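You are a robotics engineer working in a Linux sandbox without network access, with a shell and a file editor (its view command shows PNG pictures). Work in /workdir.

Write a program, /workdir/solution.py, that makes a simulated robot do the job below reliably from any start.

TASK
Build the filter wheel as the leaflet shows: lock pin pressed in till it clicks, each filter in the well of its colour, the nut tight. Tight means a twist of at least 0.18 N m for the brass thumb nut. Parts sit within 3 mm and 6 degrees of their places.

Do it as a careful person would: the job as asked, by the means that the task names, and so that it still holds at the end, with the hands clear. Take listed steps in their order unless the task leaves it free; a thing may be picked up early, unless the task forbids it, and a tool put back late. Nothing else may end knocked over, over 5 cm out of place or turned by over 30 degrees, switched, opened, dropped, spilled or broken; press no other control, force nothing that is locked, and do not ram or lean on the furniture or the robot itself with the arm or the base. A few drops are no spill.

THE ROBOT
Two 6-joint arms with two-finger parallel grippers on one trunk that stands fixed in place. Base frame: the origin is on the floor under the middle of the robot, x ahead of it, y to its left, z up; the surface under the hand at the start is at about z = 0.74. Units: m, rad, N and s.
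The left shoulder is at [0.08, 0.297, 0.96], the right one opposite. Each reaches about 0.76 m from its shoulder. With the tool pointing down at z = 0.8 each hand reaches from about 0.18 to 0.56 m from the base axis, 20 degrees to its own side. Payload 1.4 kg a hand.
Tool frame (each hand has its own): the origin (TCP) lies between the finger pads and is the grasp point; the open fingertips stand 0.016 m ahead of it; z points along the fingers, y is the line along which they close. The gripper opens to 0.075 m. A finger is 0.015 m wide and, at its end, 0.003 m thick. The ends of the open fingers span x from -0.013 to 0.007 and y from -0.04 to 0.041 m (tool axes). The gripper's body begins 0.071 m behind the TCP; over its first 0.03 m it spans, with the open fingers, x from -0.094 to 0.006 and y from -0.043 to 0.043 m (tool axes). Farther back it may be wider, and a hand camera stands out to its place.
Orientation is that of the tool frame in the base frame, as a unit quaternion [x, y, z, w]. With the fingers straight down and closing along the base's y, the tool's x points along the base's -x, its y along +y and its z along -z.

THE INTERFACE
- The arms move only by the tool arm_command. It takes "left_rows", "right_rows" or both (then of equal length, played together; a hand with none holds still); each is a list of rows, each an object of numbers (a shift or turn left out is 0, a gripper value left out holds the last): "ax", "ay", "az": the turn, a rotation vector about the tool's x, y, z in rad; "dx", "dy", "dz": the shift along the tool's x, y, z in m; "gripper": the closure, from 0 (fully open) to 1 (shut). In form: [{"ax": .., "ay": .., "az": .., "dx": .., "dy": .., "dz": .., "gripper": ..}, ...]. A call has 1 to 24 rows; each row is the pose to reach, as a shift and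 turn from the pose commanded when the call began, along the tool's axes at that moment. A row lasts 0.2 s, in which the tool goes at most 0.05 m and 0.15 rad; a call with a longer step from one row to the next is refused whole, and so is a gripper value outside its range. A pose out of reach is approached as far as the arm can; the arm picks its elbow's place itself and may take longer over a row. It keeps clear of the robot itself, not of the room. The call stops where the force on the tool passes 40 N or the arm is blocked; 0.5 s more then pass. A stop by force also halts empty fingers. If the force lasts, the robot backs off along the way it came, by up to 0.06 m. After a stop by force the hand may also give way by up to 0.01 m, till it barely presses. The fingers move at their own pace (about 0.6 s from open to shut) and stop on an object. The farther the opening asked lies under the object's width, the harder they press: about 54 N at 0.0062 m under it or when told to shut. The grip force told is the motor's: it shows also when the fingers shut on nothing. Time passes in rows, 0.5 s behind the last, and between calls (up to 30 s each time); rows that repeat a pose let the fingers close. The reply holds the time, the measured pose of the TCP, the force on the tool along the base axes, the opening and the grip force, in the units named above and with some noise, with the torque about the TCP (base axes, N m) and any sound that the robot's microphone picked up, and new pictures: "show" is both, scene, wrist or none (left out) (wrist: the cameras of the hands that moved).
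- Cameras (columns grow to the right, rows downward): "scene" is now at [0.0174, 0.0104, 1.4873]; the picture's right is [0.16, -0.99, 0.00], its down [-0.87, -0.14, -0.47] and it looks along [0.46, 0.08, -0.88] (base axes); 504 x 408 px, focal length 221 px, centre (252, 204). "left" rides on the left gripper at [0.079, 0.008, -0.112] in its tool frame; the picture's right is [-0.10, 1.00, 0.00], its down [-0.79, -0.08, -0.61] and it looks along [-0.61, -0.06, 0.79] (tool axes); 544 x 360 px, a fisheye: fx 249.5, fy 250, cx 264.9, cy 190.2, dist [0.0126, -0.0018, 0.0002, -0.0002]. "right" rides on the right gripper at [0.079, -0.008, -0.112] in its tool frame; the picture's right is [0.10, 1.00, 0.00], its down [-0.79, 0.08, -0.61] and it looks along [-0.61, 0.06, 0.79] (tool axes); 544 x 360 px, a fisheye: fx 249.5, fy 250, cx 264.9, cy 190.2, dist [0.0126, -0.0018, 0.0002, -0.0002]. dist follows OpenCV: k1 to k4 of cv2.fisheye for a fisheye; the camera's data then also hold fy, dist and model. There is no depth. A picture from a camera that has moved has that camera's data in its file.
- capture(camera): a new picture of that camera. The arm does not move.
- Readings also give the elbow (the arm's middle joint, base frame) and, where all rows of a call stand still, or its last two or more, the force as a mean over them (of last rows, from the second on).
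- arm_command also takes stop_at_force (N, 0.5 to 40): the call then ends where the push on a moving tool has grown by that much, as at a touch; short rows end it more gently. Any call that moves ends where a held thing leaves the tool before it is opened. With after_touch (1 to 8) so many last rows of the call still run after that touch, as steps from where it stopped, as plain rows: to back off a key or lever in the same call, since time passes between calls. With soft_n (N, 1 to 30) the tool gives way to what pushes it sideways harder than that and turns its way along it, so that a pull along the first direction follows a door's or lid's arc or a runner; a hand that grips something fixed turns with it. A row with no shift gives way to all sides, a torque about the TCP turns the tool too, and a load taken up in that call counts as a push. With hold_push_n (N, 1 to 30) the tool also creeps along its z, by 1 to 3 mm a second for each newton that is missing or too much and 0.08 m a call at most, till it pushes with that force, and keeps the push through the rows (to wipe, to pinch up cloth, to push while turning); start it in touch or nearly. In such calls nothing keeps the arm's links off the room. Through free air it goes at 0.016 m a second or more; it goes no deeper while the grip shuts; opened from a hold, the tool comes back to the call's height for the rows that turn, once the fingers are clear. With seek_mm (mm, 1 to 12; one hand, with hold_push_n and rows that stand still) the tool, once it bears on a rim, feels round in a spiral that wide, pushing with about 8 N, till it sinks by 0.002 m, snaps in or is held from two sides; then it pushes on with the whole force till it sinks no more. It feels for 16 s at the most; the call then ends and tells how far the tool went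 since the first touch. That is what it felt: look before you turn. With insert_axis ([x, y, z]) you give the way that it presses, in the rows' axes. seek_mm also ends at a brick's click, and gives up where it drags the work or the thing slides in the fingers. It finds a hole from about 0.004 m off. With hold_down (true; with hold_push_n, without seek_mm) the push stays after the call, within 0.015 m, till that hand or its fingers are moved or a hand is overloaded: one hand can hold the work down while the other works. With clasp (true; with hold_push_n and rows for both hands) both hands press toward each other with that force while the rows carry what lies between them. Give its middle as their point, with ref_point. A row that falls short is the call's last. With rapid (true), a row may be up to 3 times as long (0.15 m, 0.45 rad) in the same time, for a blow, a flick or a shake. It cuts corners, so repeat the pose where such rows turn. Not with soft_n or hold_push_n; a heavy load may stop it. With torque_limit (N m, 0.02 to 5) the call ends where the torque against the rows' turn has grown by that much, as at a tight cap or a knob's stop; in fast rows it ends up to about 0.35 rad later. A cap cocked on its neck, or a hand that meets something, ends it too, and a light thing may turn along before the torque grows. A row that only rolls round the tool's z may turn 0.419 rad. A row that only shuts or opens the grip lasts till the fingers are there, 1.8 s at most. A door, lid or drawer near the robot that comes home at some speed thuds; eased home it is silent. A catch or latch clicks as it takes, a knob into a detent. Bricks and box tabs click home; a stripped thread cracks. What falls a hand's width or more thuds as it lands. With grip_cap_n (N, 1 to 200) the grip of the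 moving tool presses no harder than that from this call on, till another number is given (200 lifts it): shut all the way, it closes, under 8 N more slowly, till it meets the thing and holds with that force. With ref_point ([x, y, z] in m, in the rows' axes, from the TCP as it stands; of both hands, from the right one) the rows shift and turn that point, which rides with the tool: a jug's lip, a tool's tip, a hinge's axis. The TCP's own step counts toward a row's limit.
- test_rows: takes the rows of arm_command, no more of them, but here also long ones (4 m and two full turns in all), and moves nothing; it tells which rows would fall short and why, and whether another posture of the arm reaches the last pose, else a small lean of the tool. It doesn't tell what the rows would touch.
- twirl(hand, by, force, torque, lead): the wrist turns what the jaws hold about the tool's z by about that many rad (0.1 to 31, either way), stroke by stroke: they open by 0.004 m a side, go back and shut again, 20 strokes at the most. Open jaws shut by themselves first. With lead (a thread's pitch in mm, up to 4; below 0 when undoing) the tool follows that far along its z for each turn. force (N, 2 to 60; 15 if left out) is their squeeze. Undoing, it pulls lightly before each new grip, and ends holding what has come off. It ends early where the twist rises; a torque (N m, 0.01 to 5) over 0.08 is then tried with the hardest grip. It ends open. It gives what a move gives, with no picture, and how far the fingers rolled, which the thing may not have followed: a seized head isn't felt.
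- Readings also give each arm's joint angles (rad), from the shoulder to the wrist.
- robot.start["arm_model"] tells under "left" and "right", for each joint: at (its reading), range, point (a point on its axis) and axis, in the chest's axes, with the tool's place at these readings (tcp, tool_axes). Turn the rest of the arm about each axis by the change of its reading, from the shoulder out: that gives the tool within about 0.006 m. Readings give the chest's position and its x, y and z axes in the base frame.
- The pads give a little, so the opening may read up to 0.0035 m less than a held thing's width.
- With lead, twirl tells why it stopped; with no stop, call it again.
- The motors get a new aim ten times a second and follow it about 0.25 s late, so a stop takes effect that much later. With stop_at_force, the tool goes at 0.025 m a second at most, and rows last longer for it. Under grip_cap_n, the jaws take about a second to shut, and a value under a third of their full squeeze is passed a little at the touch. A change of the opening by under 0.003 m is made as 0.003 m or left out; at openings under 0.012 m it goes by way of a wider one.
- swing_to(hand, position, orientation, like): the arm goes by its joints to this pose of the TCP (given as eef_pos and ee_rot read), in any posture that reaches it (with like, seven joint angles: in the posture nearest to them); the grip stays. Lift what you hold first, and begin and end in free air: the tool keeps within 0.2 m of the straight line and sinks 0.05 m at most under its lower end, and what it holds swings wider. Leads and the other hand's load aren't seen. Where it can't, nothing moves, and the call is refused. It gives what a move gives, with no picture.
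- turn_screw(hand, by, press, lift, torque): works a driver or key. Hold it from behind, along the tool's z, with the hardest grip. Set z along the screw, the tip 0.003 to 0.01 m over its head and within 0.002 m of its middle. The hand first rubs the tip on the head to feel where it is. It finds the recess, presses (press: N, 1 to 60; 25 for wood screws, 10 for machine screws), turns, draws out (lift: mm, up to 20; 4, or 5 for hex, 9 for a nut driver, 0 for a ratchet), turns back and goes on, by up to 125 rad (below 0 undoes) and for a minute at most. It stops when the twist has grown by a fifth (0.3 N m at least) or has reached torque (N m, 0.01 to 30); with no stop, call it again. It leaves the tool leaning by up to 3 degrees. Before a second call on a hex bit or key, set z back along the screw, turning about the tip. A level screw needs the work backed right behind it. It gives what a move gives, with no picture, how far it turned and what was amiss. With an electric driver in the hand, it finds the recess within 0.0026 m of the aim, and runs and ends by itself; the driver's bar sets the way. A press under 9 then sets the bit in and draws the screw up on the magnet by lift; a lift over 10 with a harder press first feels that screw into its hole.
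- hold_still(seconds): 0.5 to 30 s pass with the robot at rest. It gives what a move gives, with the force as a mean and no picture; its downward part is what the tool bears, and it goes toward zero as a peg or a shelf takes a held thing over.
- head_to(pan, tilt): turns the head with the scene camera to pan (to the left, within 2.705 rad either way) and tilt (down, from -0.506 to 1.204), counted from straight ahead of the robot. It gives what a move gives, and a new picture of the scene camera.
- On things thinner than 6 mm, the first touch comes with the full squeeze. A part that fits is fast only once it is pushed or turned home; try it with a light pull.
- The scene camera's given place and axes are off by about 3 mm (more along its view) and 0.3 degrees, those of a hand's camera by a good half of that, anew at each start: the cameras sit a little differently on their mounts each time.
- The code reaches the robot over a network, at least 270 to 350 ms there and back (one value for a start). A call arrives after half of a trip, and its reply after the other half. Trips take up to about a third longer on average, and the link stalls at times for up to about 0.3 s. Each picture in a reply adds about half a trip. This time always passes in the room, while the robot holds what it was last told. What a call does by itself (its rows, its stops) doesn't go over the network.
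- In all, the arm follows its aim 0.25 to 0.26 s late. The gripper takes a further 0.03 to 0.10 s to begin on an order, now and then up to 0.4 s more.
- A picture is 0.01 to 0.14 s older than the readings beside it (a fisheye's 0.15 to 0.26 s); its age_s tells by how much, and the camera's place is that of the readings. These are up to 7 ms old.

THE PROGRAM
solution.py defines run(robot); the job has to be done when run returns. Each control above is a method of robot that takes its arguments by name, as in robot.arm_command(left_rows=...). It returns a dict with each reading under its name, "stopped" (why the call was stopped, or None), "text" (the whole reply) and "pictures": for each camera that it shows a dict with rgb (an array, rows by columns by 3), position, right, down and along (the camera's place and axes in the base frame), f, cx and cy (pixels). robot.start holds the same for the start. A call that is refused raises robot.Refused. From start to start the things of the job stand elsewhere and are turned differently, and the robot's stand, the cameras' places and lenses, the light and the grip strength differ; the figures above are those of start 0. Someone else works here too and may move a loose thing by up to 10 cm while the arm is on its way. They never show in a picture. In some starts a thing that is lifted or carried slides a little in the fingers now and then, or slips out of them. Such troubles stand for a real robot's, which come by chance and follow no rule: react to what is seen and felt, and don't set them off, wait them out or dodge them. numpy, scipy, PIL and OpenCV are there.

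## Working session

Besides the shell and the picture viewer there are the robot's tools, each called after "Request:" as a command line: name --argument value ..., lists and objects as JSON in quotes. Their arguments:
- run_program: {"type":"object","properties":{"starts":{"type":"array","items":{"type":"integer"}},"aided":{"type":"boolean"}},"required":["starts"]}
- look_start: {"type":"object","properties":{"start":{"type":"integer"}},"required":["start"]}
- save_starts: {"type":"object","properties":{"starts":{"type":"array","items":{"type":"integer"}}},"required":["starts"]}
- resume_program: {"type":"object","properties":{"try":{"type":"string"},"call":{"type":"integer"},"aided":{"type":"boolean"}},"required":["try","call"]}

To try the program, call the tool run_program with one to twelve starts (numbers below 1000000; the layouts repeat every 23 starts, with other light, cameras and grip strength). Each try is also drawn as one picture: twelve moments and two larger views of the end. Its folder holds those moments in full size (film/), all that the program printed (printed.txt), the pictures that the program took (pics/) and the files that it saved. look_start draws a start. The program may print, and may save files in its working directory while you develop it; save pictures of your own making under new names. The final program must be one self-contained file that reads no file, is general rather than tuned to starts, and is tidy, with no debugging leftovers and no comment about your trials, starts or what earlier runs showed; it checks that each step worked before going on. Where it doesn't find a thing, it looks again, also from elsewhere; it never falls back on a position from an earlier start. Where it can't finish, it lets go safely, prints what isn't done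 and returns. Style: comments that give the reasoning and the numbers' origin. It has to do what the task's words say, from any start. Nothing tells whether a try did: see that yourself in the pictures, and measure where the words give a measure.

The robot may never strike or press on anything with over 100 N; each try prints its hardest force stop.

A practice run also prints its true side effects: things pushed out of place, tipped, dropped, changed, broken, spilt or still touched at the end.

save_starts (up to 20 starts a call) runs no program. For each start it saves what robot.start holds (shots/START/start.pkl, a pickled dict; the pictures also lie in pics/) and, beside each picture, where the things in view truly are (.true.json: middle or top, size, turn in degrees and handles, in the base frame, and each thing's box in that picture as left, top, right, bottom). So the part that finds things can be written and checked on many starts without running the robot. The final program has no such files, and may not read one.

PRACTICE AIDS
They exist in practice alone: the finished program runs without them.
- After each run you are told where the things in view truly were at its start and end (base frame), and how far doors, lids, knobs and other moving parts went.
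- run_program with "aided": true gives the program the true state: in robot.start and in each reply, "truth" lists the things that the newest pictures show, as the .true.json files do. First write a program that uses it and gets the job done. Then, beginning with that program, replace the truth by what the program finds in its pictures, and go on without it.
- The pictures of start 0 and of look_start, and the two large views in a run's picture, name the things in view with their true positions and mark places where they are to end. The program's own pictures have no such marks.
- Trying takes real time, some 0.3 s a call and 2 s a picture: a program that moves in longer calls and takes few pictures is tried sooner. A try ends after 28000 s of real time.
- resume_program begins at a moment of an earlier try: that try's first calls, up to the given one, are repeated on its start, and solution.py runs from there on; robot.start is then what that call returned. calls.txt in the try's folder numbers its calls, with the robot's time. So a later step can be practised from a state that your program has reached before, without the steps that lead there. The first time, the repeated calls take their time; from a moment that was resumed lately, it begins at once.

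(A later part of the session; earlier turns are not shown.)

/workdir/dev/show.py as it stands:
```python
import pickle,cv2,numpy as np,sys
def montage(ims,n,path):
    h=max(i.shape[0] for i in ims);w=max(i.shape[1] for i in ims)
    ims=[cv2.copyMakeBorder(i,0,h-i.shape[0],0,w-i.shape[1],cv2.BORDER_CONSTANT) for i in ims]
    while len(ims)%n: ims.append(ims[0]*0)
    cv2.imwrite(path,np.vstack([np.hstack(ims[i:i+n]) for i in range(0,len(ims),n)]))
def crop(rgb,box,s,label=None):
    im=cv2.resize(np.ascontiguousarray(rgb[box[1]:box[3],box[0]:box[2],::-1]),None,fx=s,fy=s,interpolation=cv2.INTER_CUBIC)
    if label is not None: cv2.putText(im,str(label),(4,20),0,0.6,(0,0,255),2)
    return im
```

```bash
cd /workdir && sed -n 1,290p src/f_job.py
```

```text
# ---------------------------------------------------------------- the job

# Where each part's underside belongs, in the lamp's axes, and the heights above that (mm) at which
# it has to pass a rim: the stud's end at 104 mm, the spindle's shoulder and the turret's hub at 86,
# the window's rim, the tab, and the wells' rings.
SEATS = {'collar': (38 * MM * EZ, (66, 48)),
         'diffuser': (WINDOW, (3,)),
         'turret': (52 * MM * EZ, (52, 34)),
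         'pin': (SOCKET + 3.5 * MM * EZ, (14.5,)),
         **{name: (well + 56.2 * MM * EZ, (4.8,)) for name, well in WELLS.items()},
         'keeper': (72 * MM * EZ, (14,)),
         'washer': (87 * MM * EZ, (17,)),
         'nut': (102.5 * MM * EZ, (1.5,))}      # where it meets the thread
THREAD = 5.5 * MM       # from there down to the washer
# The leaflet's order, in stages: each is looked over before the next one covers it.
STAGES = [('collar', 'diffuser'), ('turret', 'pin', *WELLS), ('keeper', 'washer', 'nut')]
# The lead-ins take a part from about 2 mm off. If it stays on a rim, it is tried that far aside.
DODGES = [np.zeros(3)] * 2 + [polar(2 * MM, angle * DEG) for angle in (0, 180, 90, 270)]
# The pin meets the socket 10 mm above its seat. A light push sets it against the catch, at 5 mm.
SET_PUSH, SET_HEIGHT = 14, 8 * MM


class Job:
    def __init__(self, robot):
        self.robot, self.world = robot, World(robot.start)
        self.arms = [Arm(robot, self.world, side) for side in ('left', 'right')]
        self.arm, self.parts = self.arms[0], self.world.parts
        self.lamp, self.done = self.parts['lamp'], set()

    def use(self, arm):
        """One arm works at a time; the other waits at its side."""
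        for other in self.arms:
            if other is not arm and not other.held:
                self.arm = other
                other.park()
        self.arm = arm or next((other for other in self.arms if other.held), self.arm)
        return arm

    # ------------------------------------------------------------ finding things

    def overview(self):
        self.use(None)
        return self.world.head_view(self.robot.head_to(pan=0.15, tilt=1.0)['pictures']['scene'])

    def peer(self, point, distance, aside=0.0):
        """Look at a point with the nearer hand's camera, or the loaded one's; None if out of reach."""
        arms = [arm for arm in self.arms if arm.held] or self.arms
        for arm in sorted(arms, key=lambda arm: np.linalg.norm(point - arm.chain.shoulder)):
            pose = arm.vantage(point, distance, aside)
            if pose:
                self.use(arm).travel(*pose, opening=None if arm.held else 0.075, look=True)
                return arm.view
        return None

    def lookouts(self, near):
        """(view, centre, reach) for a search: around a point, then with the head, then all over."""
        top, edge = self.world.table.pose()[0][2], self.parts['floor'].pose()[0][0]
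        if near is not None:
            near = np.r_[near[:2], top]
            yield self.peer(near, 0.33), near, 0.13
        yield self.overview(), np.array([0.55, 0.1, top]), np.array([0.55 - edge, 0.6])
        for y, x in itertools.product((0.5, 0.28, 0.06, -0.16, -0.38), (edge + 0.1, edge + 0.32)):
            yield self.peer(np.array([x, y, top]), 0.33), np.array([x, y, top]), 0.13

    def locate(self, part):
        """Search for a part, and make sure of each find from close by."""
        self.done.discard(part.name)
        near = part.pose()[0] if part.known else None
        if part.known and part.name in SEATS and np.linalg.norm(self.offset(part)[:2]) < 0.03:
            if self.over_seat(part):
                return
        part.known, tried = False, []
        for view, centre, reach in self.lookouts(near):
            finds = self.world.search(view, part, centre, reach) if view else []
            for find in finds[:4]:
                if find.score > 0.42 and all(np.linalg.norm((find.place - old)[:2]) > 0.025 for old in tried):
                    tried.append(find.place)
                    if self.inspect(part, find):
                        return
        raise Trouble(f'the {part.name} is nowhere to be seen')

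    def over_seat(self, part):
        """A part lost over its seat may have dropped into it, or hang on the way there."""
        part.known = False
        view = self.peer(self.seat(part).middle, 0.2)
        if view is None:
            return False
        self.confirm(self.lamp)

        def shown(up):
            self.fix(part, up)
            return self.world.shows(view, part)

        heights = np.arange(-THREAD * (part.name == 'nut'), SEATS[part.name][1][0] * MM, 1.5 * MM)
        shown(max(heights, key=shown))
        self.world.belief.loosen(part.slot, part.loose)
        self.world.observe(view)
        return self.world.shows(view, part) > 0.35

    def inspect(self, part, find):
        """Have a close look at a find. Tells whether the part's place is known after that."""
        world, distance = self.world, 0.2 + part.span
        world.lay(part, *find[1:])
        point = part.point(part.middle)
        view = self.peer(point, distance)
        part.known = False
        finds = world.search(view, part, point, 0.04) if view else []
        if not finds or finds[0].score < 0.45:
            return False
        world.lay(part, *finds[0][1:])
        world.observe(view)
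        if world.shows(view, part) < 0.55:
            part.known = False
            return False
        name = world.identify(view, part)
        if name != part.name:
            world.exchange(part, self.parts[name])
            return part.known
        if part.name == 'pin':
            world.face_pin(view)
        if finds[0].tilt or finds[0].place[2]:      # one view leaves its height or its axis in doubt
            for aside in (0.7, -0.7):
                self.peer(part.point(part.middle), distance, aside)
        return True

    def refresh(self):
        """Other things may have been moved, too: find them anew, to keep clear of them."""
        view = self.overview()
        for name, agreement in self.world.observe(view).items():
            if agreement < 0.4 and self.parts[name].parent is self.world.table and name != 'lamp':
                self.parts[name].known = False
        self.world.survey(view)

    def confirm(self, part):
        # A thing as large as the lamp still agrees by half when it is 2 cm off.
        if self.arm.seen.get(part.name, 1) < (0.62 if part is self.lamp else 0.45):
            raise Lost(part)

    def mistaken(self, part, name):
        if name != part.name:
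            self.world.exchange(part, self.parts[name])
            raise Trouble(f'that is the {name}, not the {part.name}')

    # ------------------------------------------------------------ carrying a part

    def seat(self, part, push=0):
        place, waistline = SEATS[part.name][0], waist(part.name)
        return Rest(self.lamp.point(place + waistline), 0.0, YAWS, waistline[2] - GRIPS[part.name].clear, push)

    def offset(self, part):
        """From its seat to the part, in the lamp's axes."""
        return (part.point(waist(part.name)) - self.seat(part).middle) @ self.lamp.pose()[1]

    def placed(self, part):
        miss = self.offset(part)
        return (part.parent is self.lamp and np.linalg.norm(miss[:2]) < 2 * MM
                and miss[2] < (SET_HEIGHT if part.name == 'pin' else 2.2 * MM))

    def seated(self, part):
        return self.placed(part) and self.world.shows(self.arm.view, part) > 0.25

    def fix(self, part, up=0.0):
        """A seated part is one with the lamp from now on; only the turret's turn matters."""
        spin = heading(self.lamp.pose()[1].T @ part.pose()[1][:, 0])
        part.loose, part.known = spreads(1, 1, 1, 2), True
        part.put(self.lamp, SEATS[part.name][0] + up * EZ, rot(spin * EZ), spreads(0.3, 0.3, 0.2, 1))

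    def clamp(self, part, stand):
        """Bring the open fingers to the pose that stand() gives, and shut them on the part."""
        arm = self.arm
        arm.send(arm.easing(*stand()), look=True)
        miss = stand()[0] - arm.hand.pose()[0]
        if np.linalg.norm(miss) > 2 * MM:
            arm.send(arm.easing(*stand()))
            if np.linalg.norm(stand()[0] - arm.hand.pose()[0]) > 4 * MM:
                arm.blocked.append(stand())
                raise Lost(part)
        arm.stay(opening=0)
        # The pads give by up to 3.5 mm.
        if not -4.5 * MM < arm.hand.opening - GRIPS[part.name].width < 1.5 * MM:
            if part.name == 'collar' and -3 * MM < arm.hand.opening - GRIPS['nut'].width < 0:
                self.mistaken(part, 'nut')
            raise Lost(part)
        self.world.grasp(part, arm.hand)
        arm.held = part

    def grip(self, part, leg):
        """Come down on a part, looking on the way whether it is still there."""
        arm, name = self.use(leg.arm), part.name

        def stand(up=0.0):
            axis, yaw = part.pose()[1][:, 2], leg.start_yaw
            if len(leg.start.yaws) == 1:
                yaw = heading(-axis * leg.start.tilt)
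            p, R = tool_pose(leg.hold, part.point(waist(name)), axis_of(yaw, leg.start.tilt), yaw)
            return p + up * EZ, R

        arm.travel(*stand(0.06), opening=GRIPS[name].width + 2 * PLAY, look=True)
        self.confirm(part)
        self.mistaken(part, self.world.identify(arm.view, part))
        if np.linalg.norm(part.point(waist(name)) - leg.start.middle) > 15 * MM:
            raise Trouble(f'the {name} needs another grip')
        arm.send(arm.line(*stand(0.025)), look=True)
        self.confirm(part)
        self.clamp(part, stand)
        arm.stay(look=True)

    def lift(self):
        """Lift the held part a little; if it does not come, let it be."""
        self.arm.rise(0.03, look=True)
        if self.arm.lag() > 20 * MM:
            raise Lost(self.release())

    def hold(self):
        """The held part's middle and axis in the tool's axes."""
        p, R = self.arm.held.local()
        return p + R @ waist(self.arm.held.name), R[:, 2]

    def lower(self, rows, p, R, force=2.5):
        """After these rows go on down to a pose, and bear on what is there."""
        arm = self.arm
        end = arm.pushing(arm.joints(p, R), -force * EZ)
        count = 5 + int(np.linalg.norm(arm.chain.forward(end)[0] - arm.chain.forward(rows[-1])[0]) / 0.008)
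        arm.send(rows + list(np.linspace(rows[-1], end, count + 1)[1:]), look=True)

    def push(self, force):
        """Push the held part down and slacken again, all in one call: a soft arm that is left far
        behind its aim counts as blocked. Tells whether something snapped."""
        arm = self.arm
        peak = arm.pushing(arm.hand.q, -force * EZ)
        arm.send([*np.linspace(arm.aim, peak, 10)[1:], peak, peak, *np.linspace(peak, arm.aim, 10)], look=True)
        return 'snap' in arm.told

    def release(self):
        """Slacken first: a tense arm would jump when the jaws open."""
        arm = self.arm
        arm.send(arm.paced([arm.hand.q], 0.02))
        part = arm.let_go()
        arm.stay(opening=GRIPS[part.name].width + 2 * PLAY)
        return part

    def set_down(self, rest, yaw):
        """Put the held part on the table."""
        arm, part = self.arm, self.arm.held

        def over(up):
            return tool_pose(self.hold(), rest.middle + up * EZ, axis_of(yaw, rest.tilt), yaw)

        arm.travel(*over(0.025), look=True)
        self.lower(arm.easing(*over(3 * MM)), *over(0), force=1.5)
        self.release()
        place = part.point(waist(part.name)) * [1, 1, 0]
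        self.world.lay(part, place, heading(part.pose()[1][:, 0]) if rest.tilt == 0 else yaw, rest.tilt)
        # A part on its side would roll far at a touch: it comes to rest between the fingers first.
        arm.stay(opening=GRIPS[part.name].width + 4 * PLAY if rest.tilt else None, look=True)
        arm.rise(0.05, look=True)

    def put_away(self):
        """Put the held part on a free spot, in whichever way the present grip allows."""
        arm, name = self.arm, self.arm.held.name
        planner, options = Planner([arm], arm.held), []
        for spot in itertools.islice(planner.spots(arm.hand.pose()[0]), 12):
            for tilt in (90, -90) if name == 'pin' else (0, 90, -90, 180):
                rest = Rest(spot + underside(name, abs(tilt) * DEG) * EZ, tilt * DEG, YAWS, 0)
                stance = planner.stance(arm, self.hold(), rest)
                options += [(stance[0] - abs(tilt) / 90, rest, stance[1])] if stance else []
        if not options:
            raise Trouble(f'there is no place to put the {name} down')
        self.set_down(*max(options, key=lambda option: option[0])[1:])

    def insert(self, part, yaw):
        """Thread the held part past each rim on the way to its seat."""
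        arm, gates = self.arm, np.array(SEATS[part.name][1]) * MM

        def over(up, aside=np.zeros(3)):
            return tool_pose(self.hold(), self.seat(part).middle + up * EZ + aside, EZ, yaw)

        arm.travel(*over(gates[0] + 0.022), look=True)
        self.confirm(self.lamp)
        for gate in gates:
            for dodge in DODGES:
                arm.send(arm.easing(*over(gate + 9 * MM, dodge)), look=True)
                self.confirm(self.lamp)
                self.lower(arm.easing(*over(gate + 0.5 * MM, dodge)), *over(max(gate - 6 * MM, 0), dodge))
                miss = self.offset(part)
                if miss[2] < max(gate - 2.4 * MM, 2.2 * MM) and np.linalg.norm(miss[:2]) < 2.6 * MM:
                    break
            else:
```

```bash
cd /workdir && sed -n 290,540p src/f_job.py; cat dev/dj.py; cat dev/stub.py; cat L
```

```text
            else:
                raise Trouble(f'the {part.name} stays on a rim')
        if part.name == 'pin':
            # The turret turns along with the pin, so the socket can only be missed along that arc.
            for dodge in np.outer((0, 0, 1.5, -1.5, 3, -3, 0), self.lamp.pose()[1][:, 1] * MM):
                self.lower(arm.easing(*over(12 * MM, dodge)), *over(6 * MM, dodge))
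                self.push(SET_PUSH)
                if self.offset(part)[2] < SET_HEIGHT:
                    return
            raise Trouble('the pin misses the socket')
        if gates[-1] > 6 * MM:
            self.lower(arm.line(*over(2 * MM), stride=0.008), *over(0))

    def leave(self, up=0.0):
        """Let go of a part on the lamp, and see that it stays there."""
        part = self.release()
        self.fix(part, up)
        self.arm.rise(0.045, look=True)
        if not self.seated(part):
            raise Lost(part)
        self.fix(part, up)

    def slide(self, part, way):
        """Draw a part over the table with a fingertip on its top."""
        arm, R, shift = way
        tip = R @ lowest(hull(0), R)
        self.use(arm).travel(crown(part) - tip + 0.05 * EZ, R, opening=0.06, look=True)
        self.confirm(part)
        arm.send(arm.line(crown(part) - tip + 0.025 * EZ, R), look=True)
        self.confirm(part)
        arm.stay(opening=0)
        p = crown(part) - tip
        self.lower(arm.easing(p + 3 * MM * EZ, R), p, R, force=4)
        part.known = False
        arm.send(arm.paced([arm.pushing(q, -4 * EZ) for q in arm.straight((p, R), (p + shift, R))], 0.006))
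        part.p, part.known = part.p + (arm.hand.pose()[0] - p) * [1, 1, 0], True
        self.world.belief.loosen(part.slot, part.loose)
        arm.rise(0.04)
        arm.stay(opening=0.06, look=True)

    def bring(self, part):
        """Take a part one leg of its way to its seat."""
        is_pin = part.name == 'pin'
        if is_pin and part.pose()[1][2, 2] < 0.5 and self.peer(part.point(part.middle), 0.2):
            self.confirm(part)
            self.world.face_pin(self.arm.view)
        planner, seat = Planner(self.arms, part), self.seat(part, SET_PUSH * is_pin)
        leg = planner.route(seat)
        if leg is None:
            way = planner.slide(seat)
            if way is None:
                raise Trouble(f'the {part.name} is out of reach')
            self.slide(part, way)
            return
        self.grip(part, leg)
        self.lift()
        if leg.end is seat:
            self.insert(part, leg.end_yaw)
            self.leave(self.offset(part)[2] * is_pin)
        else:
            self.set_down(leg.end, leg.end_yaw)

    # ------------------------------------------------------------ working on a seated part

    def lock_pin(self):
        """Take the pin anew, from as straight above as can be: a leaning hand is too soft for the
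        push. Push harder and harder, till it clicks."""
        pin = self.parts['pin']
        rest = self.seat(pin, 35)._replace(middle=pin.point(waist('pin')))
        leg = Planner(self.arms, pin).leg([rest], [rest], upright=3)
        if leg is None:
            raise Trouble('no hand can press the pin')
        self.grip(pin, leg)
        for force in range(19, 50, 5):
            # It only gets past the catch by clicking, should that have gone unheard.
            if self.push(force) or self.offset(pin)[2] < 1.2 * MM:
                self.leave()
                return
        self.leave(self.offset(pin)[2])
        raise Trouble('the pin does not click')

    def turner(self, part):
        """Hover over a part on the spindle. Gives the range of yaw in which the hand can turn it,
        and the hand's pose as a function of the yaw and the part's height over its seat."""
        arm, hold, low, high = Planner(self.arms, part).sweep(self.seat(part))
        self.use(arm)
        return low, high, lambda yaw, up: tool_pose(hold, self.seat(part).middle + up * EZ, EZ, yaw)

    def arc(self, stand, up, first, last, stride):
        yaws = np.linspace(first, last, 2 + int(abs(last - first) / 0.1))[1:]
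        return self.arm.paced([self.arm.joints(*stand(yaw, up)) for yaw in yaws], stride)

    def align_turret(self):
        """Turn the turret by its hub till the tab's hole is over the socket: 0.4 degrees is 0.6 mm."""
        turret = self.parts['turret']

        def miss():
            return -heading(self.lamp.pose()[1].T @ turret.pose()[1][:, 0])

        for _ in range(8):
            if abs(miss()) < 0.4 * DEG:
                return
            low, high, stand = self.turner(turret)
            arm, turn = self.arm, np.clip(miss(), low - high + 0.1, high - low - 0.1)
            yaw, last = (low + high - turn) / 2, abs(turn - miss()) < 1e-6
            arm.travel(*stand(yaw, 0.03), opening=GRIPS['turret'].width + 2 * PLAY, look=True)
            self.confirm(self.lamp)
            self.clamp(turret, lambda: stand(yaw, 0))
            for _ in range(4):
                arm.send(self.arc(stand, 0, yaw, yaw + turn, 0.025), look=True)
                yaw, turn = yaw + turn, miss()
                if not last or abs(turn) < 0.2 * DEG or abs(turn) > 0.1:
                    break
            self.fix(self.release())
            arm.rise(0.04, look=True)
        raise Trouble('the tab does not come over the socket')

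    def tighten_nut(self):
        """Run the nut down, stroke by stroke, and tighten it.

        The wrist's friction reads as up to 0.1 N m, so a reading of 0.28 proves the 0.18 asked for.
        The aim is a reading of 0.36; at about 0.5 the pads would slip on the knurl."""
        nut = self.parts['nut']
        low, high, stand = self.turner(nut)
        arm, turned, middle = self.arm, 0.0, (low + high) / 2
        arm.travel(*stand(high, 0.03), opening=GRIPS['nut'].width + 2 * PLAY, look=True)
        self.confirm(self.lamp)

        def twist():
            return arm.reply[arm.side + '_ft_torque'][2]

        # The thread has a pitch of 1 mm, so 5.5 turns are expected.
        while turned < 9 * 2 * np.pi:
            up = self.offset(nut)[2]
            self.clamp(nut, lambda: stand(high, up))
            stride = 0.02 if up < 1.5 * MM - THREAD else 0.04
            arm.send(self.arc(stand, up, high, low + 0.3 * (high - low > 1), stride), torque_limit=0.2)
            yaw, most = middle + wrap(heading(arm.hand.pose()[1][:, 1]) - np.pi / 2 - middle), twist()
            for _ in range(8 if most > 0.13 or arm.reply['stopped'] else 0):
                if most > 0.36 or yaw < low:
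                    break
                arm.send(self.arc(stand, up, yaw, yaw - 4 * DEG, 0.02))
                yaw, most = yaw - 4 * DEG, max(most, twist())
            turned += high - yaw
            self.release()
            self.fix(nut, max(up - (high - yaw) / (2 * np.pi) * MM, -THREAD))
            if most > 0.28:
                arm.rise(0.045, look=True)
                return
            arm.send(self.arc(stand, up, yaw, high, 0.04))
        raise Trouble('the nut does not get tight')

    # ------------------------------------------------------------ the whole

    def advance(self, part):
        """Do the next thing that this part needs."""
        for needed in (self.lamp, part):
            if not needed.known:
                self.locate(needed)
        if not self.placed(part):
            if part.name == 'pin':
                self.align_turret()
            self.bring(part)
            return
        if part.name == 'pin':
            self.lock_pin()
        if part.name == 'nut':
            self.tighten_nut()
        self.done.add(part.name)

    def look_over(self, parts):
        for aside in (0, 0.7, -0.7):
            if parts and self.peer(self.lamp.point(60 * MM * EZ), 0.24, aside):
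                self.confirm(self.lamp)
                parts = [part for part in parts if not self.seated(part)]
        if parts:
            raise Lost(parts[0])

    def withdraw(self):
        """Slacken the arm, and take the hand up from whatever it touches."""
        arm = self.arm
        arm.send(arm.paced([arm.hand.q], 0.02))
        if arm.held:
            self.lift()
        elif not arm.parked:
            if arm.reply[arm.side + '_finger_force'] > 3:
                arm.stay(opening=arm.hand.opening + 2 * PLAY)
            arm.rise(0.04)

    def recover(self, trouble):
        """After a mishap: get the hand free and empty, and find what has gone astray."""
        lost = trouble.part if isinstance(trouble, Lost) else None
        self.withdraw()
        if lost is self.lamp:
            self.locate(lost)
        if self.arm.held:
            self.put_away()
        if lost and lost is not self.lamp:
            self.locate(lost)
        self.refresh()

    def build(self):
        self.world.survey(self.overview())
        for stage in STAGES:
            self.complete([self.parts[name] for name in stage])
        self.use(None)

    def complete(self, parts):
        """Work on the first part that is not done, till all are; a part gets up to 16 steps."""
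        trouble, steps = None, Counter()
        while True:
            part = next((part for part in parts if part.name not in self.done), None)
            steps[part] += 1
            if steps[part] > 16:
                raise Trouble(str(trouble or 'it takes too many steps'))
            try:
                if trouble:
                    self.recover(trouble)
                    trouble = None
                elif part:
                    self.advance(part)
                else:
                    return self.look_over(parts)
            except (Trouble, self.robot.Refused) as error:
                trouble = error
                print('Setback:', error)

    def give_up(self):
        """Leave with the hands empty and clear, as far as that can be done."""
        def unload():
            if self.arm.held:
                self.put_away()

        for step in (self.withdraw, unload, lambda: self.use(None)):
            try:
                step()
            except (Trouble, self.robot.Refused) as error:
                print('Setback:', error)


def run(robot):
    job = Job(robot)
    try:
        job.build()
        print('The filter wheel is built.')
    except (Trouble, robot.Refused) as error:
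        job.give_up()
        print(f'Stopped: {error}. Not done:', ', '.join(name for name in SEATS if name not in job.done))
"""Dev harness: runs the Job with logging against the truth."""
from dv import *
import core,traceback,os
class Rec(Log):
    def __getattr__(s,name):
        fn=Log.__getattr__(s,name)
        def call(**kw):
            r=fn(**kw)
            s.rec.append((s.n,name,kw,{k:({c:{a:b for a,b in p.items() if a!='rgb'} for c,p in v.items()} if k=='pictures' and v else v) for k,v in r.items()}))
            return r
        return call
R=None
def err(part):
    t=R.now.get(part.name)
    return '-' if t is None else '%s'%((centre(part)-t['c'])*1e3).round(1)
def rel(job,part):
    T=R.T; n=part.name
    if n not in R.now or 'lamp' not in T: return '-'
    return '%s t%d'%((rot(-T['lamp']['yaw']*DEG*EZ)@(T[n]['c']-T['lamp']['c']*[1,1,0]-TABLE*EZ-MID[n]*MM*EZ)*1e3-SEATS[n][0]*1e3).round(1),T[n]['tilt'])
def tilt(part): return np.arccos(np.clip(part.pose()[1][2,2],-1,1))/DEG
def lean(arm): z=arm.hand.pose()[1]; return np.arcsin(z[:,2]@np.cross(z[:,1],EZ))/DEG
class DJob(Job):
    def tell(s,tag,part): R.say('  %s #%d bel %s t%.0f true %s agr %.2f lamp %.2f'%(tag,R.n,(s.offset(part)*1e3).round(1),tilt(part),rel(s,part),s.arm.seen.get(part.name,-1),s.arm.seen.get('lamp',-1)))
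    def advance(s,part):
        if not (part.known and s.lamp.known and s.placed(part)) or part.name in('pin','nut'):
            s.save(); R.say('STEP',part.name,'#%d'%R.n,'err',((centre(part)-R.T[part.name]['c'])*1e3).round(0) if part.known and part.name in R.T else part.known)
        return Job.advance(s,part)
    def confirm(s,part):
        if s.arm.seen.get(part.name,1)<.7: R.say('  confirm #%d'%R.n,part.name,'%.2f'%s.arm.seen.get(part.name,-1),err(part))
        Job.confirm(s,part)
    def grip(s,part,leg):
        R.say(' grip',leg.arm.side,'merit %.1f'%leg.merit,'tilt %.0f>%.0f'%(leg.start.tilt/DEG,leg.end.tilt/DEG),'to',leg.end.middle); Job.grip(s,part,leg)
        R.say('  held #%d lean %.0f open %.1f agr %.2f err %s tilt %.0f true %s'%(R.n,lean(s.arm),s.arm.hand.opening*1e3,s.arm.seen.get(part.name,-1),err(part),tilt(part),R.T.get(part.name,{}).get('tilt')))
    def lower(s,*a,**k):
        if s.arm.held: s.tell('above',s.arm.held)
        Job.lower(s,*a,**k)
        if s.arm.held: s.tell('lower',s.arm.held)
    def seated(s,part): ok=Job.seated(s,part); s.tell('seated %s %s %.2f'%(part.name,ok,s.world.shows(s.arm.view,part)),part); return ok
    def locate(s,part): R.say(' LOCATE',part.name,R.T.get(part.name)); Job.locate(s,part); R.say(' located',err(part),'tilt %.0f'%tilt(part),R.T.get(part.name))
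    def inspect(s,part,find): R.say('  inspect #%d %.2f'%(R.n,find.score),find.place*1e3,'tilt %.0f'%(find.tilt/DEG)); return Job.inspect(s,part,find)
    def slide(s,part,way): R.say(' SLIDE',way[0].side,way[2],R.T.get(part.name)); Job.slide(s,part,way); R.say('  slid',err(part),R.T.get(part.name))
    def recover(s,t): R.say('RECOVER #%d'%R.n,t); s.save(t); Job.recover(s,t)
    def align_turret(s):
        n=R.n; Job.align_turret(s); R.say(' aligned #%d-%d true'%(n,R.n),R.T['turret']['yaw']-R.T['lamp']['yaw'] if 'turret' in R.T else '')
    def release(s):
        a=s.arm
        if a.held.name=='nut': R.say('  nut #%d twist %.2f z %.1f true %s'%(R.n,a.reply[a.side+'_ft_torque'][2],a.held.pose()[0][2]*1e3-740,R.T.get('nut',{}).get('z')))
        return Job.release(s)
    def push(s,f): ok=Job.push(s,f); s.tell('push %d %s'%(f,ok),s.arm.held); return ok
    def save(s,t=None):
        s.pending=None if t is None else (str(t),t.part.name if isinstance(t,Lost) else None)
        s.hook(None); pickle.dump((s,R.T),open('ck%d.pkl'%R.n,'wb')); s.hook(R)
    def hook(s,r):
        s.robot=r
        for a in s.arms: a.robot=r
    def resume(s):
        if s.pending: s.recover(Lost(s.parts[s.pending[1]]) if s.pending[1] else Trouble(s.pending[0]))
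        for stage in STAGES:
            if not s.done>=set(stage): s.complete([s.parts[n] for n in stage])
        s.use(None)
def go(robot,ck=None,body=None):
    global R
    import shutil; shutil.copy(core.__file__,"core_used.py"); R=Rec(robot); t0=time.time(); core.print=lambda *a: R.say('>>',*a); res='ok'
    if ck:
        job,T=pickle.load(open(ck,'rb')); R.T={**T,**R.T}; R.now={}; R.n=int(ck.split('ck')[-1][:-4]); job.hook(R)
    else: R.now={}; job=DJob(R)
    try:
        if body: body(job,R)
        elif ck: job.resume()
        else: job.build()
    except Trouble as e: res='TROUBLE %s'%e; job.give_up()
    except Exception: res='EXC'; R.say(traceback.format_exc())
    R.head_to(pan=.15,tilt=1.0)
    pickle.dump((robot.start,R.rec),open('rec.pkl','wb'))
    R.say('END',res,'done',len(job.done),'calls',R.n,'real %.0f'%(time.time()-t0),'|',*['%s %s'%(n[:3],rel(job,job.parts[n])) for n in SEATS if n in R.now])
    print(res,len(job.done))
import sys; sys.path.insert(0,'/workdir/dev')
from dj import *
def run(robot): go(robot)
#!/bin/bash
# prints a run's log without plain calls; -a keeps them; -s short
f=$(ls -d /workdir/runs/$1* | head -1)/log.txt
if [ "$2" = -a ]; then cut -c1-220 $f
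elif [ "$2" = -s ]; then grep -E '^(>>|END|Traceback|\w*Error| LOCATE| located| SLIDE)|seated \w+ False' $f | cut -c1-${3:-150}; grep -E '^  #[0-9]+ .*(STOP|heard|out of reach)' $f | sed -E 's/ F \[[^]]*\] open [0-9.]+ [0-9.]+//' | cut -c1-${3:-150}
else grep -v -E '^  #[0-9]+ ' $f | cut -c1-200; grep -E '^  #[0-9]+ .*(STOP|heard|out of reach)' $f | cut -c1-200; fi
```

```bash
cd /workdir && cat dev/rp.py; cat dev/pp.py; cat dev/dv.py; ls runs | tail -30
```

```text
"""Offline replay: python dev/rp.py RUN CK first last [-o calls...]; overlays go to tmp/a.png"""
import sys,glob,os; sys.path.insert(0,'/workdir/dev')
import dj
from dj import *
class Stop(BaseException): pass
def load(run):
    d=sorted(glob.glob('/workdir/runs/%s*'%run))[0]; start,rec=pickle.load(open(d+'/rec.pkl','rb'))
    files=sorted(glob.glob(d+'/pics/*.png'),key=lambda f:int(f.split('/')[-1].split('_')[0])); n=sum(len(r[3].get('pictures') or {}) for r in rec); files=files[len(files)-n:]
    it=iter(files)
    for r in rec:
        for c,p in (r[3].get('pictures') or {}).items(): p['file']=next(it)
    return d,start,rec
def rgb(p): return cv2.imread(p['file'])[...,::-1].copy()
class Fake:
    Refused=Exception
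    def __init__(s,start,rec,n,last): s.start=start; s.rec={r[0]:r for r in rec}; s.n=n; s.last=last
    def __getattr__(s,name):
        def call(**kw):
            s.n+=1
            if s.n>s.last or s.n not in s.rec: raise Stop
            n,nm,k,r=s.rec[s.n]
            if nm!=name or {a:len(b) for a,b in k.items() if a.endswith('rows')}.keys()!={a:0 for a in kw if a.endswith('rows')}.keys() or k.get('show')!=kw.get('show'): print('diverged at',n); raise Stop
            r=dict(r)
            if r.get('pictures'): r['pictures']={c:{**p,'rgb':rgb(p)} for c,p in r['pictures'].items()}
            return r
        return call
def replay(run,ck,last,hook=None):
    d,start,rec=load(run); os.makedirs('/workdir/tmp/rp',exist_ok=True); os.chdir('/workdir/tmp/rp'); open('log.txt','w')
    R=dj.R=Rec(Fake(start,rec,ck,last)); R.now={}; core.print=lambda *a: R.say('>>',*a)
    if ck:
        job,T=pickle.load(open(d+'/ck%d.pkl'%ck,'rb')); R.T=T; R.n=ck; job.hook(R)
        for n,b in job.parts.items(): b.solids=SHAPES[n]
    else: job=DJob(R)
    take=Arm.take
    def t(a,reply):
        take(a,reply)
        if hook and reply.get('pictures'): hook(job,a,R,reply['pictures'][a.side])
    Arm.take=t
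    try: job.resume() if ck else job.build()
    except Stop: pass
    finally: Arm.take=take
    return job,R
if __name__=='__main__':
    a=sys.argv[1:]; o={'-c':'0,0,544,360','-s':'1','-n':'3'}
    for k in list(o):
        if k in a: i=a.index(k); o[k]=a[i+1]; del a[i:i+2]
    run,ck,*want=a; want=list(map(int,want)); ims=[]; s=int(o['-s']); x0,y0,x1,y1=[s*int(v) for v in o['-c'].split(',')]
    def hook(job,arm,R,p):
        if R.n in want:
            im=overlay(job.world,arm.view,p['rgb'],s)[y0:y1,x0:x1].copy(); cv2.putText(im,str(R.n),(4,20),0,.6,(0,0,255),2); ims.append(im)
            print(R.n,{k[:3]:'%.2f %s'%(v,dj.err(job.parts[k])) for k,v in arm.seen.items() if np.linalg.norm(job.parts[k].pose()[0]-arm.hand.pose()[0])<.15})
    replay(run,int(ck),max(want),hook); montage(ims,int(o['-n']),'/workdir/tmp/a.png')
"""python dev/pp.py RUN:call[,call] ... [-c box] [-s scale] [-n cols]: plain pictures -> tmp/a.png"""
import sys; sys.path.insert(0,'/workdir/dev')
from rp import *
a=sys.argv[1:]; o={'-c':'0,0,544,360','-s':'1','-n':'3'}
for k in list(o):
    if k in a: i=a.index(k); o[k]=a[i+1]; del a[i:i+2]
x0,y0,x1,y1=map(int,o['-c'].split(',')); s=float(o['-s']); ims=[]
for spec in a:
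    run,calls=spec.split(':'); d,start,rec=load(run); rec={r[0]:r for r in rec}
    for n in map(int,calls.split(',')):
        for c,p in (rec[n][3].get('pictures') or {}).items():
            im=np.zeros((408,544,3),np.uint8); q=rgb(p)[...,::-1]; im[:q.shape[0],:q.shape[1]]=q
            im=cv2.resize(im[y0:y1,x0:x1],None,fx=s,fy=s,interpolation=cv2.INTER_CUBIC); cv2.putText(im,'%s:%d'%(run[9:],n),(4,16),0,.5,(0,0,255),1); ims.append(im)
montage(ims,int(o['-n']),'/workdir/tmp/a.png')
import sys,pickle,time; sys.path.insert(0,'/workdir/dev')
from core import *
from show import montage
np.set_printoptions(linewidth=200,suppress=True,precision=2)
NAMES={'filter viewer lamp':'lamp','filter turret':'turret','brass collar':'collar','opal diffuser':'diffuser','lock pin':'pin','pin holder':'holder','keeper ring':'keeper','thick washer':'washer','brass thumb nut':'nut',**{c+' filter cell':c for c in TINTS}}
def truth(T):
    o={}
    for t in T:
        if t['name'] in NAMES:
            n=NAMES[t['name']]; c=np.array(t['centre'],float)
            if n=='turret': c=c-polar(.01,t['yaw']*DEG)
            if n=='lamp': c=c-polar(.002,t['yaw']*DEG)
            o[n]=dict(c=c,yaw=t['yaw'],tilt=t['tilt'],z=t['foot_top_z'])
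    return o
MID=dict(lamp=52,turret=17,collar=7,diffuser=6,pin=17,holder=10,keeper=7,washer=5,nut=7.5,**{c:8 for c in TINTS})
def centre(b): return b.point(MID[b.name]*MM*EZ)
def overlay(W,view,rgb,s=2,label=None):
    im=cv2.resize(np.ascontiguousarray(rgb[...,::-1]),None,fx=s,fy=s,interpolation=cv2.INTER_CUBIC)
    for b,(o,miss,trust) in getattr(W,'last',{}).items():
        p,R=b.pose()
        for u,m,t in zip(view.project(p+o[0]@R.T),miss,trust):
            c=(255,0,0) if t<.3 else (0,255,0) if abs(m)<.6 else (0,0,255)
            x,y=np.round((u+.5)*s-.5).astype(int); cv2.circle(im,(int(x),int(y)),1 if s>2 else 0,c,-1)
    if label: cv2.putText(im,str(label),(4,20),0,0.6,(0,0,255),2)
    return im
class Log:
    """Wraps the robot: logs every call, keeps the truth and the pictures."""
    def __init__(s,robot):
        s.r=robot; s.f=open('log.txt','a'); s.start=robot.start; s.Refused=robot.Refused; s.T=truth(robot.start.get('truth') or []); s.n=0; s.rec=[]
    def say(s,*a): print(*a,file=s.f,flush=True)
    def __getattr__(s,name):
        fn=getattr(s.r,name)
        def call(**kw):
            r=fn(**kw); s.n+=1
            if isinstance(r,dict):
                s.now=truth(r.get('truth') or []); s.T.update(s.now)
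                txt=' | '.join(l for l in r['text'].split('\n') if l.strip() and 'joints allow' not in l and not l.startswith(('left_','right_','chest','head pan','t:','truth','pictures')))
                o={k:(len(v) if k.endswith('rows') else v) for k,v in kw.items()}
                side='left' if 'left_rows' in kw or kw.get('hand')=='left' else 'right'
                o.pop('show',0); o.pop('insert_axis',0); o.pop('position',0); o.pop('orientation',0); o.pop('like',0); o.pop('hand',0)
                s.say('  #%d'%s.n,name.replace('arm_command',''),*['%s=%s'%(k.replace('_rows',''),v) for k,v in o.items()],'t',r.get('t'),'F',r.get(side+'_ft_force'),'open',r.get(side+'_opening'),r.get(side+'_finger_force'),'STOP %s'%r['stopped'] if r.get('stopped') else '',txt[:600])
            return r
        return call
def lay_truth(W,T):
    for n,b in W.parts.items():
        if n in T: W.lay(b,T[n]["c"]*[1,1,0]-(polar(.007,T[n]["yaw"]*DEG) if n=="pin" else 0),T[n]["yaw"]*DEG,90*DEG*(n=="pin"))
class X:
    """Experiment harness."""
    def __init__(s,robot):
        s.robot=Log(robot); s.say=s.robot.say; s.W=World(robot.start); s.arms=[Arm(s.robot,s.W,k) for k in('left','right')]; s.P=s.W.parts; s.lamp=s.P['lamp']
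    def note(s,tag=''):
        a=s.arm; r=a.reply; s.robot.rec.append((tag,a.side,a.aim.copy(),a.hand.q.copy(),r.get(a.side+'_mean force') or r[a.side+'_ft_force'],r[a.side+'_ft_torque'])); pickle.dump(s.robot.rec,open('rec.pkl','wb'))
    def begin(s):
        for a in s.arms: a.park()
        v=s.W.head_view(s.robot.head_to(pan=.15,tilt=1.0)['pictures']['scene']); s.W.find_table_edge(v); lay_truth(s.W,s.robot.T); s.W.observe(v)
    def err(s,n): return ((centre(s.P[n])-s.robot.T[n]['c'])*1e3).round(1)
    def rel(s,n,seat=np.zeros(3)):
        T=s.robot.T; return (rot(-T['lamp']['yaw']*DEG*EZ)@(T[n]['c']-T['lamp']['c']*[1,1,0]-TABLE*EZ-MID[n]*MM*EZ)*1e3-seat*1e3).round(1),T[n]['tilt'],round(wrap((T[n]['yaw']-T['lamp']['yaw'])*DEG)/DEG),'' if n in s.robot.now else 'old'
    def pick(s,name,seat,how=None):
        part=s.P[name]; w=GRIPS[name][0]*MM; say=s.say
        arm,lean,y0,y1=how or plan(s.arms,part,s.lamp.point(seat)); say('PICK',name,arm.side,lean/DEG,y0/DEG,y1/DEG)
        if getattr(s,'arm',arm) is not arm: s.arm.park()
        s.arm,s.lean,s.y1,s.part,s.seat,s.w=arm,lean,y1,part,seat,w
        def at(up):
            p,R=grip_pose(name,part.pose()[0],y0,lean); return p+up*EZ,R
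        arm.travel(*at(.06),opening=w+2*PLAY,look=True); say('seen',{k:round(float(v),2) for k,v in arm.seen.items()},s.err(name))
        arm.move(*at(.025),look=True); say(s.err(name),(arm.hand.pose()[0]-at(.025)[0])*1e3)
        arm.send(arm.easing(*at(0))); say(s.err(name),(arm.hand.pose()[0]-at(0)[0])*1e3)
        arm.send([arm.aim]*4,opening=0,look=True); say('closed',s.err(name),(arm.hand.pose()[0]-at(0)[0])*1e3)
        part.attach(arm.hand,spreads(.5,.5,.5,.5)); part.loose=spreads(2,2,3,3)
        arm.move(*at(.03),look=True); say('lifted',arm.seen.get(name),s.err(name),s.robot.T[name]['tilt'],part.pose()[1][:2,2]/DEG,'in hand',part.local()[0]*1e3)
    def to(s,up,side=np.zeros(3)):
        p,R=s.part.local(); R1=attitude(s.y1,s.lean); R1=rot(np.cross(R1@R[:,2],EZ))@R1
        return s.lamp.point(s.seat+side)+up*EZ-R1@p,R1
    def off(s): return ((s.part.pose()[0]-s.lamp.point(s.seat))@s.lamp.pose()[1]*1e3).round(1)
    def tell(s,tag): s.note(tag); s.say(tag,'bel',s.off(),'true',*s.rel(s.part.name,s.seat),'agr %.2f'%s.arm.seen.get(s.part.name,-1))
    def seek(s,mm=4,n=10,look=True):
        a=s.arm; r=a.send([a.aim]*1,look=look,seek_mm=mm,hold_push_n=n,insert_axis=(-EZ@a.hand.pose()[1]).tolist()); a.aim=a.hand.q.copy(); return r
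    def insert(s,rim,hover=None):
        a=s.arm; a.travel(*s.to(hover or rim+.018),look=True); s.tell('hover')
        a.send(a.easing(*s.to(rim+.010)),look=True); s.tell('low')
        u=a.pushing(a.hand.q,EZ)-a.hand.q; lag=a.aim-a.hand.q; wt=u@lag/(u@u); s.say('weight %.2f'%wt,lag*1e3,(lag-wt*u)*1e3)
        for k in range(5):
            deep=max(rim-.008,0); rows=[q+wt*u for q in a.easing(*s.to(rim+.0005))]; q=a.joints(*s.to(deep)); end=a.pushing(q,(wt-2.5)*EZ)
            a.send(rows+[rows[-1]+(end-rows[-1])*f for f in(.2,.4,.6,.8,1)],look=True); s.tell(' try %d'%k)
            if s.off()[2]<(rim-min(rim/2,.004))*1e3: break
            a.move(*s.to(rim+.012),stride=.01,look=True); s.tell(' up')
        if deep>0:
            a.send(a.paced(a.straight(a.hand.pose(),s.to(0))+[a.pushing(a.joints(*s.to(0)),-2.5*EZ)],.008),look=True); s.tell(' down')
        a.send([a.hand.q.copy()])
    def save(s):
        r=s.robot; s.robot=s.say=None
        for a in s.arms: a.robot=None
        pickle.dump((s,r.T),open('ck%d.pkl'%r.n,'wb')); s.hook(r)
    def hook(s,r):
        s.robot=r; s.say=r.say
        for a in s.arms: a.robot=r
    @staticmethod
    def load(robot,path):
        s,T=pickle.load(open(path,'rb')); r=Log(robot); r.T={**T,**r.T}; r.now={}; r.n=int(path.split('ck')[-1][:-4]); s.hook(r); return s
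    def release(s,parent=None,play=.008):
        a=s.arm; s.part.attach(parent or s.lamp,spreads(.5,.5,.5,.5)); a.send([a.aim]*3,opening=s.w+play,look=True); s.tell('opened')
        p,R=a.hand.pose(); a.move(p+.06*EZ,R,look=True); s.tell('left')

def guarded(fn):
    def run(robot):
        import traceback
        try: fn(robot)
        except Exception: open('log.txt','a').write(traceback.format_exc()); print('EXC')
    return run
016_start0
017_start0
018_start0
019_start0
020_start0
021_start0
022_start0
023_start0
024_start0
025_start0
026_start2
027_start1
027_start10
027_start16
027_start2
027_start5
027_start9
028_start10
029_start2
030_start1
030_start2
030_start5
030_start9
031_start2
032_start10
032_start14
032_start2
032_start3
032_start5
032_start9
```

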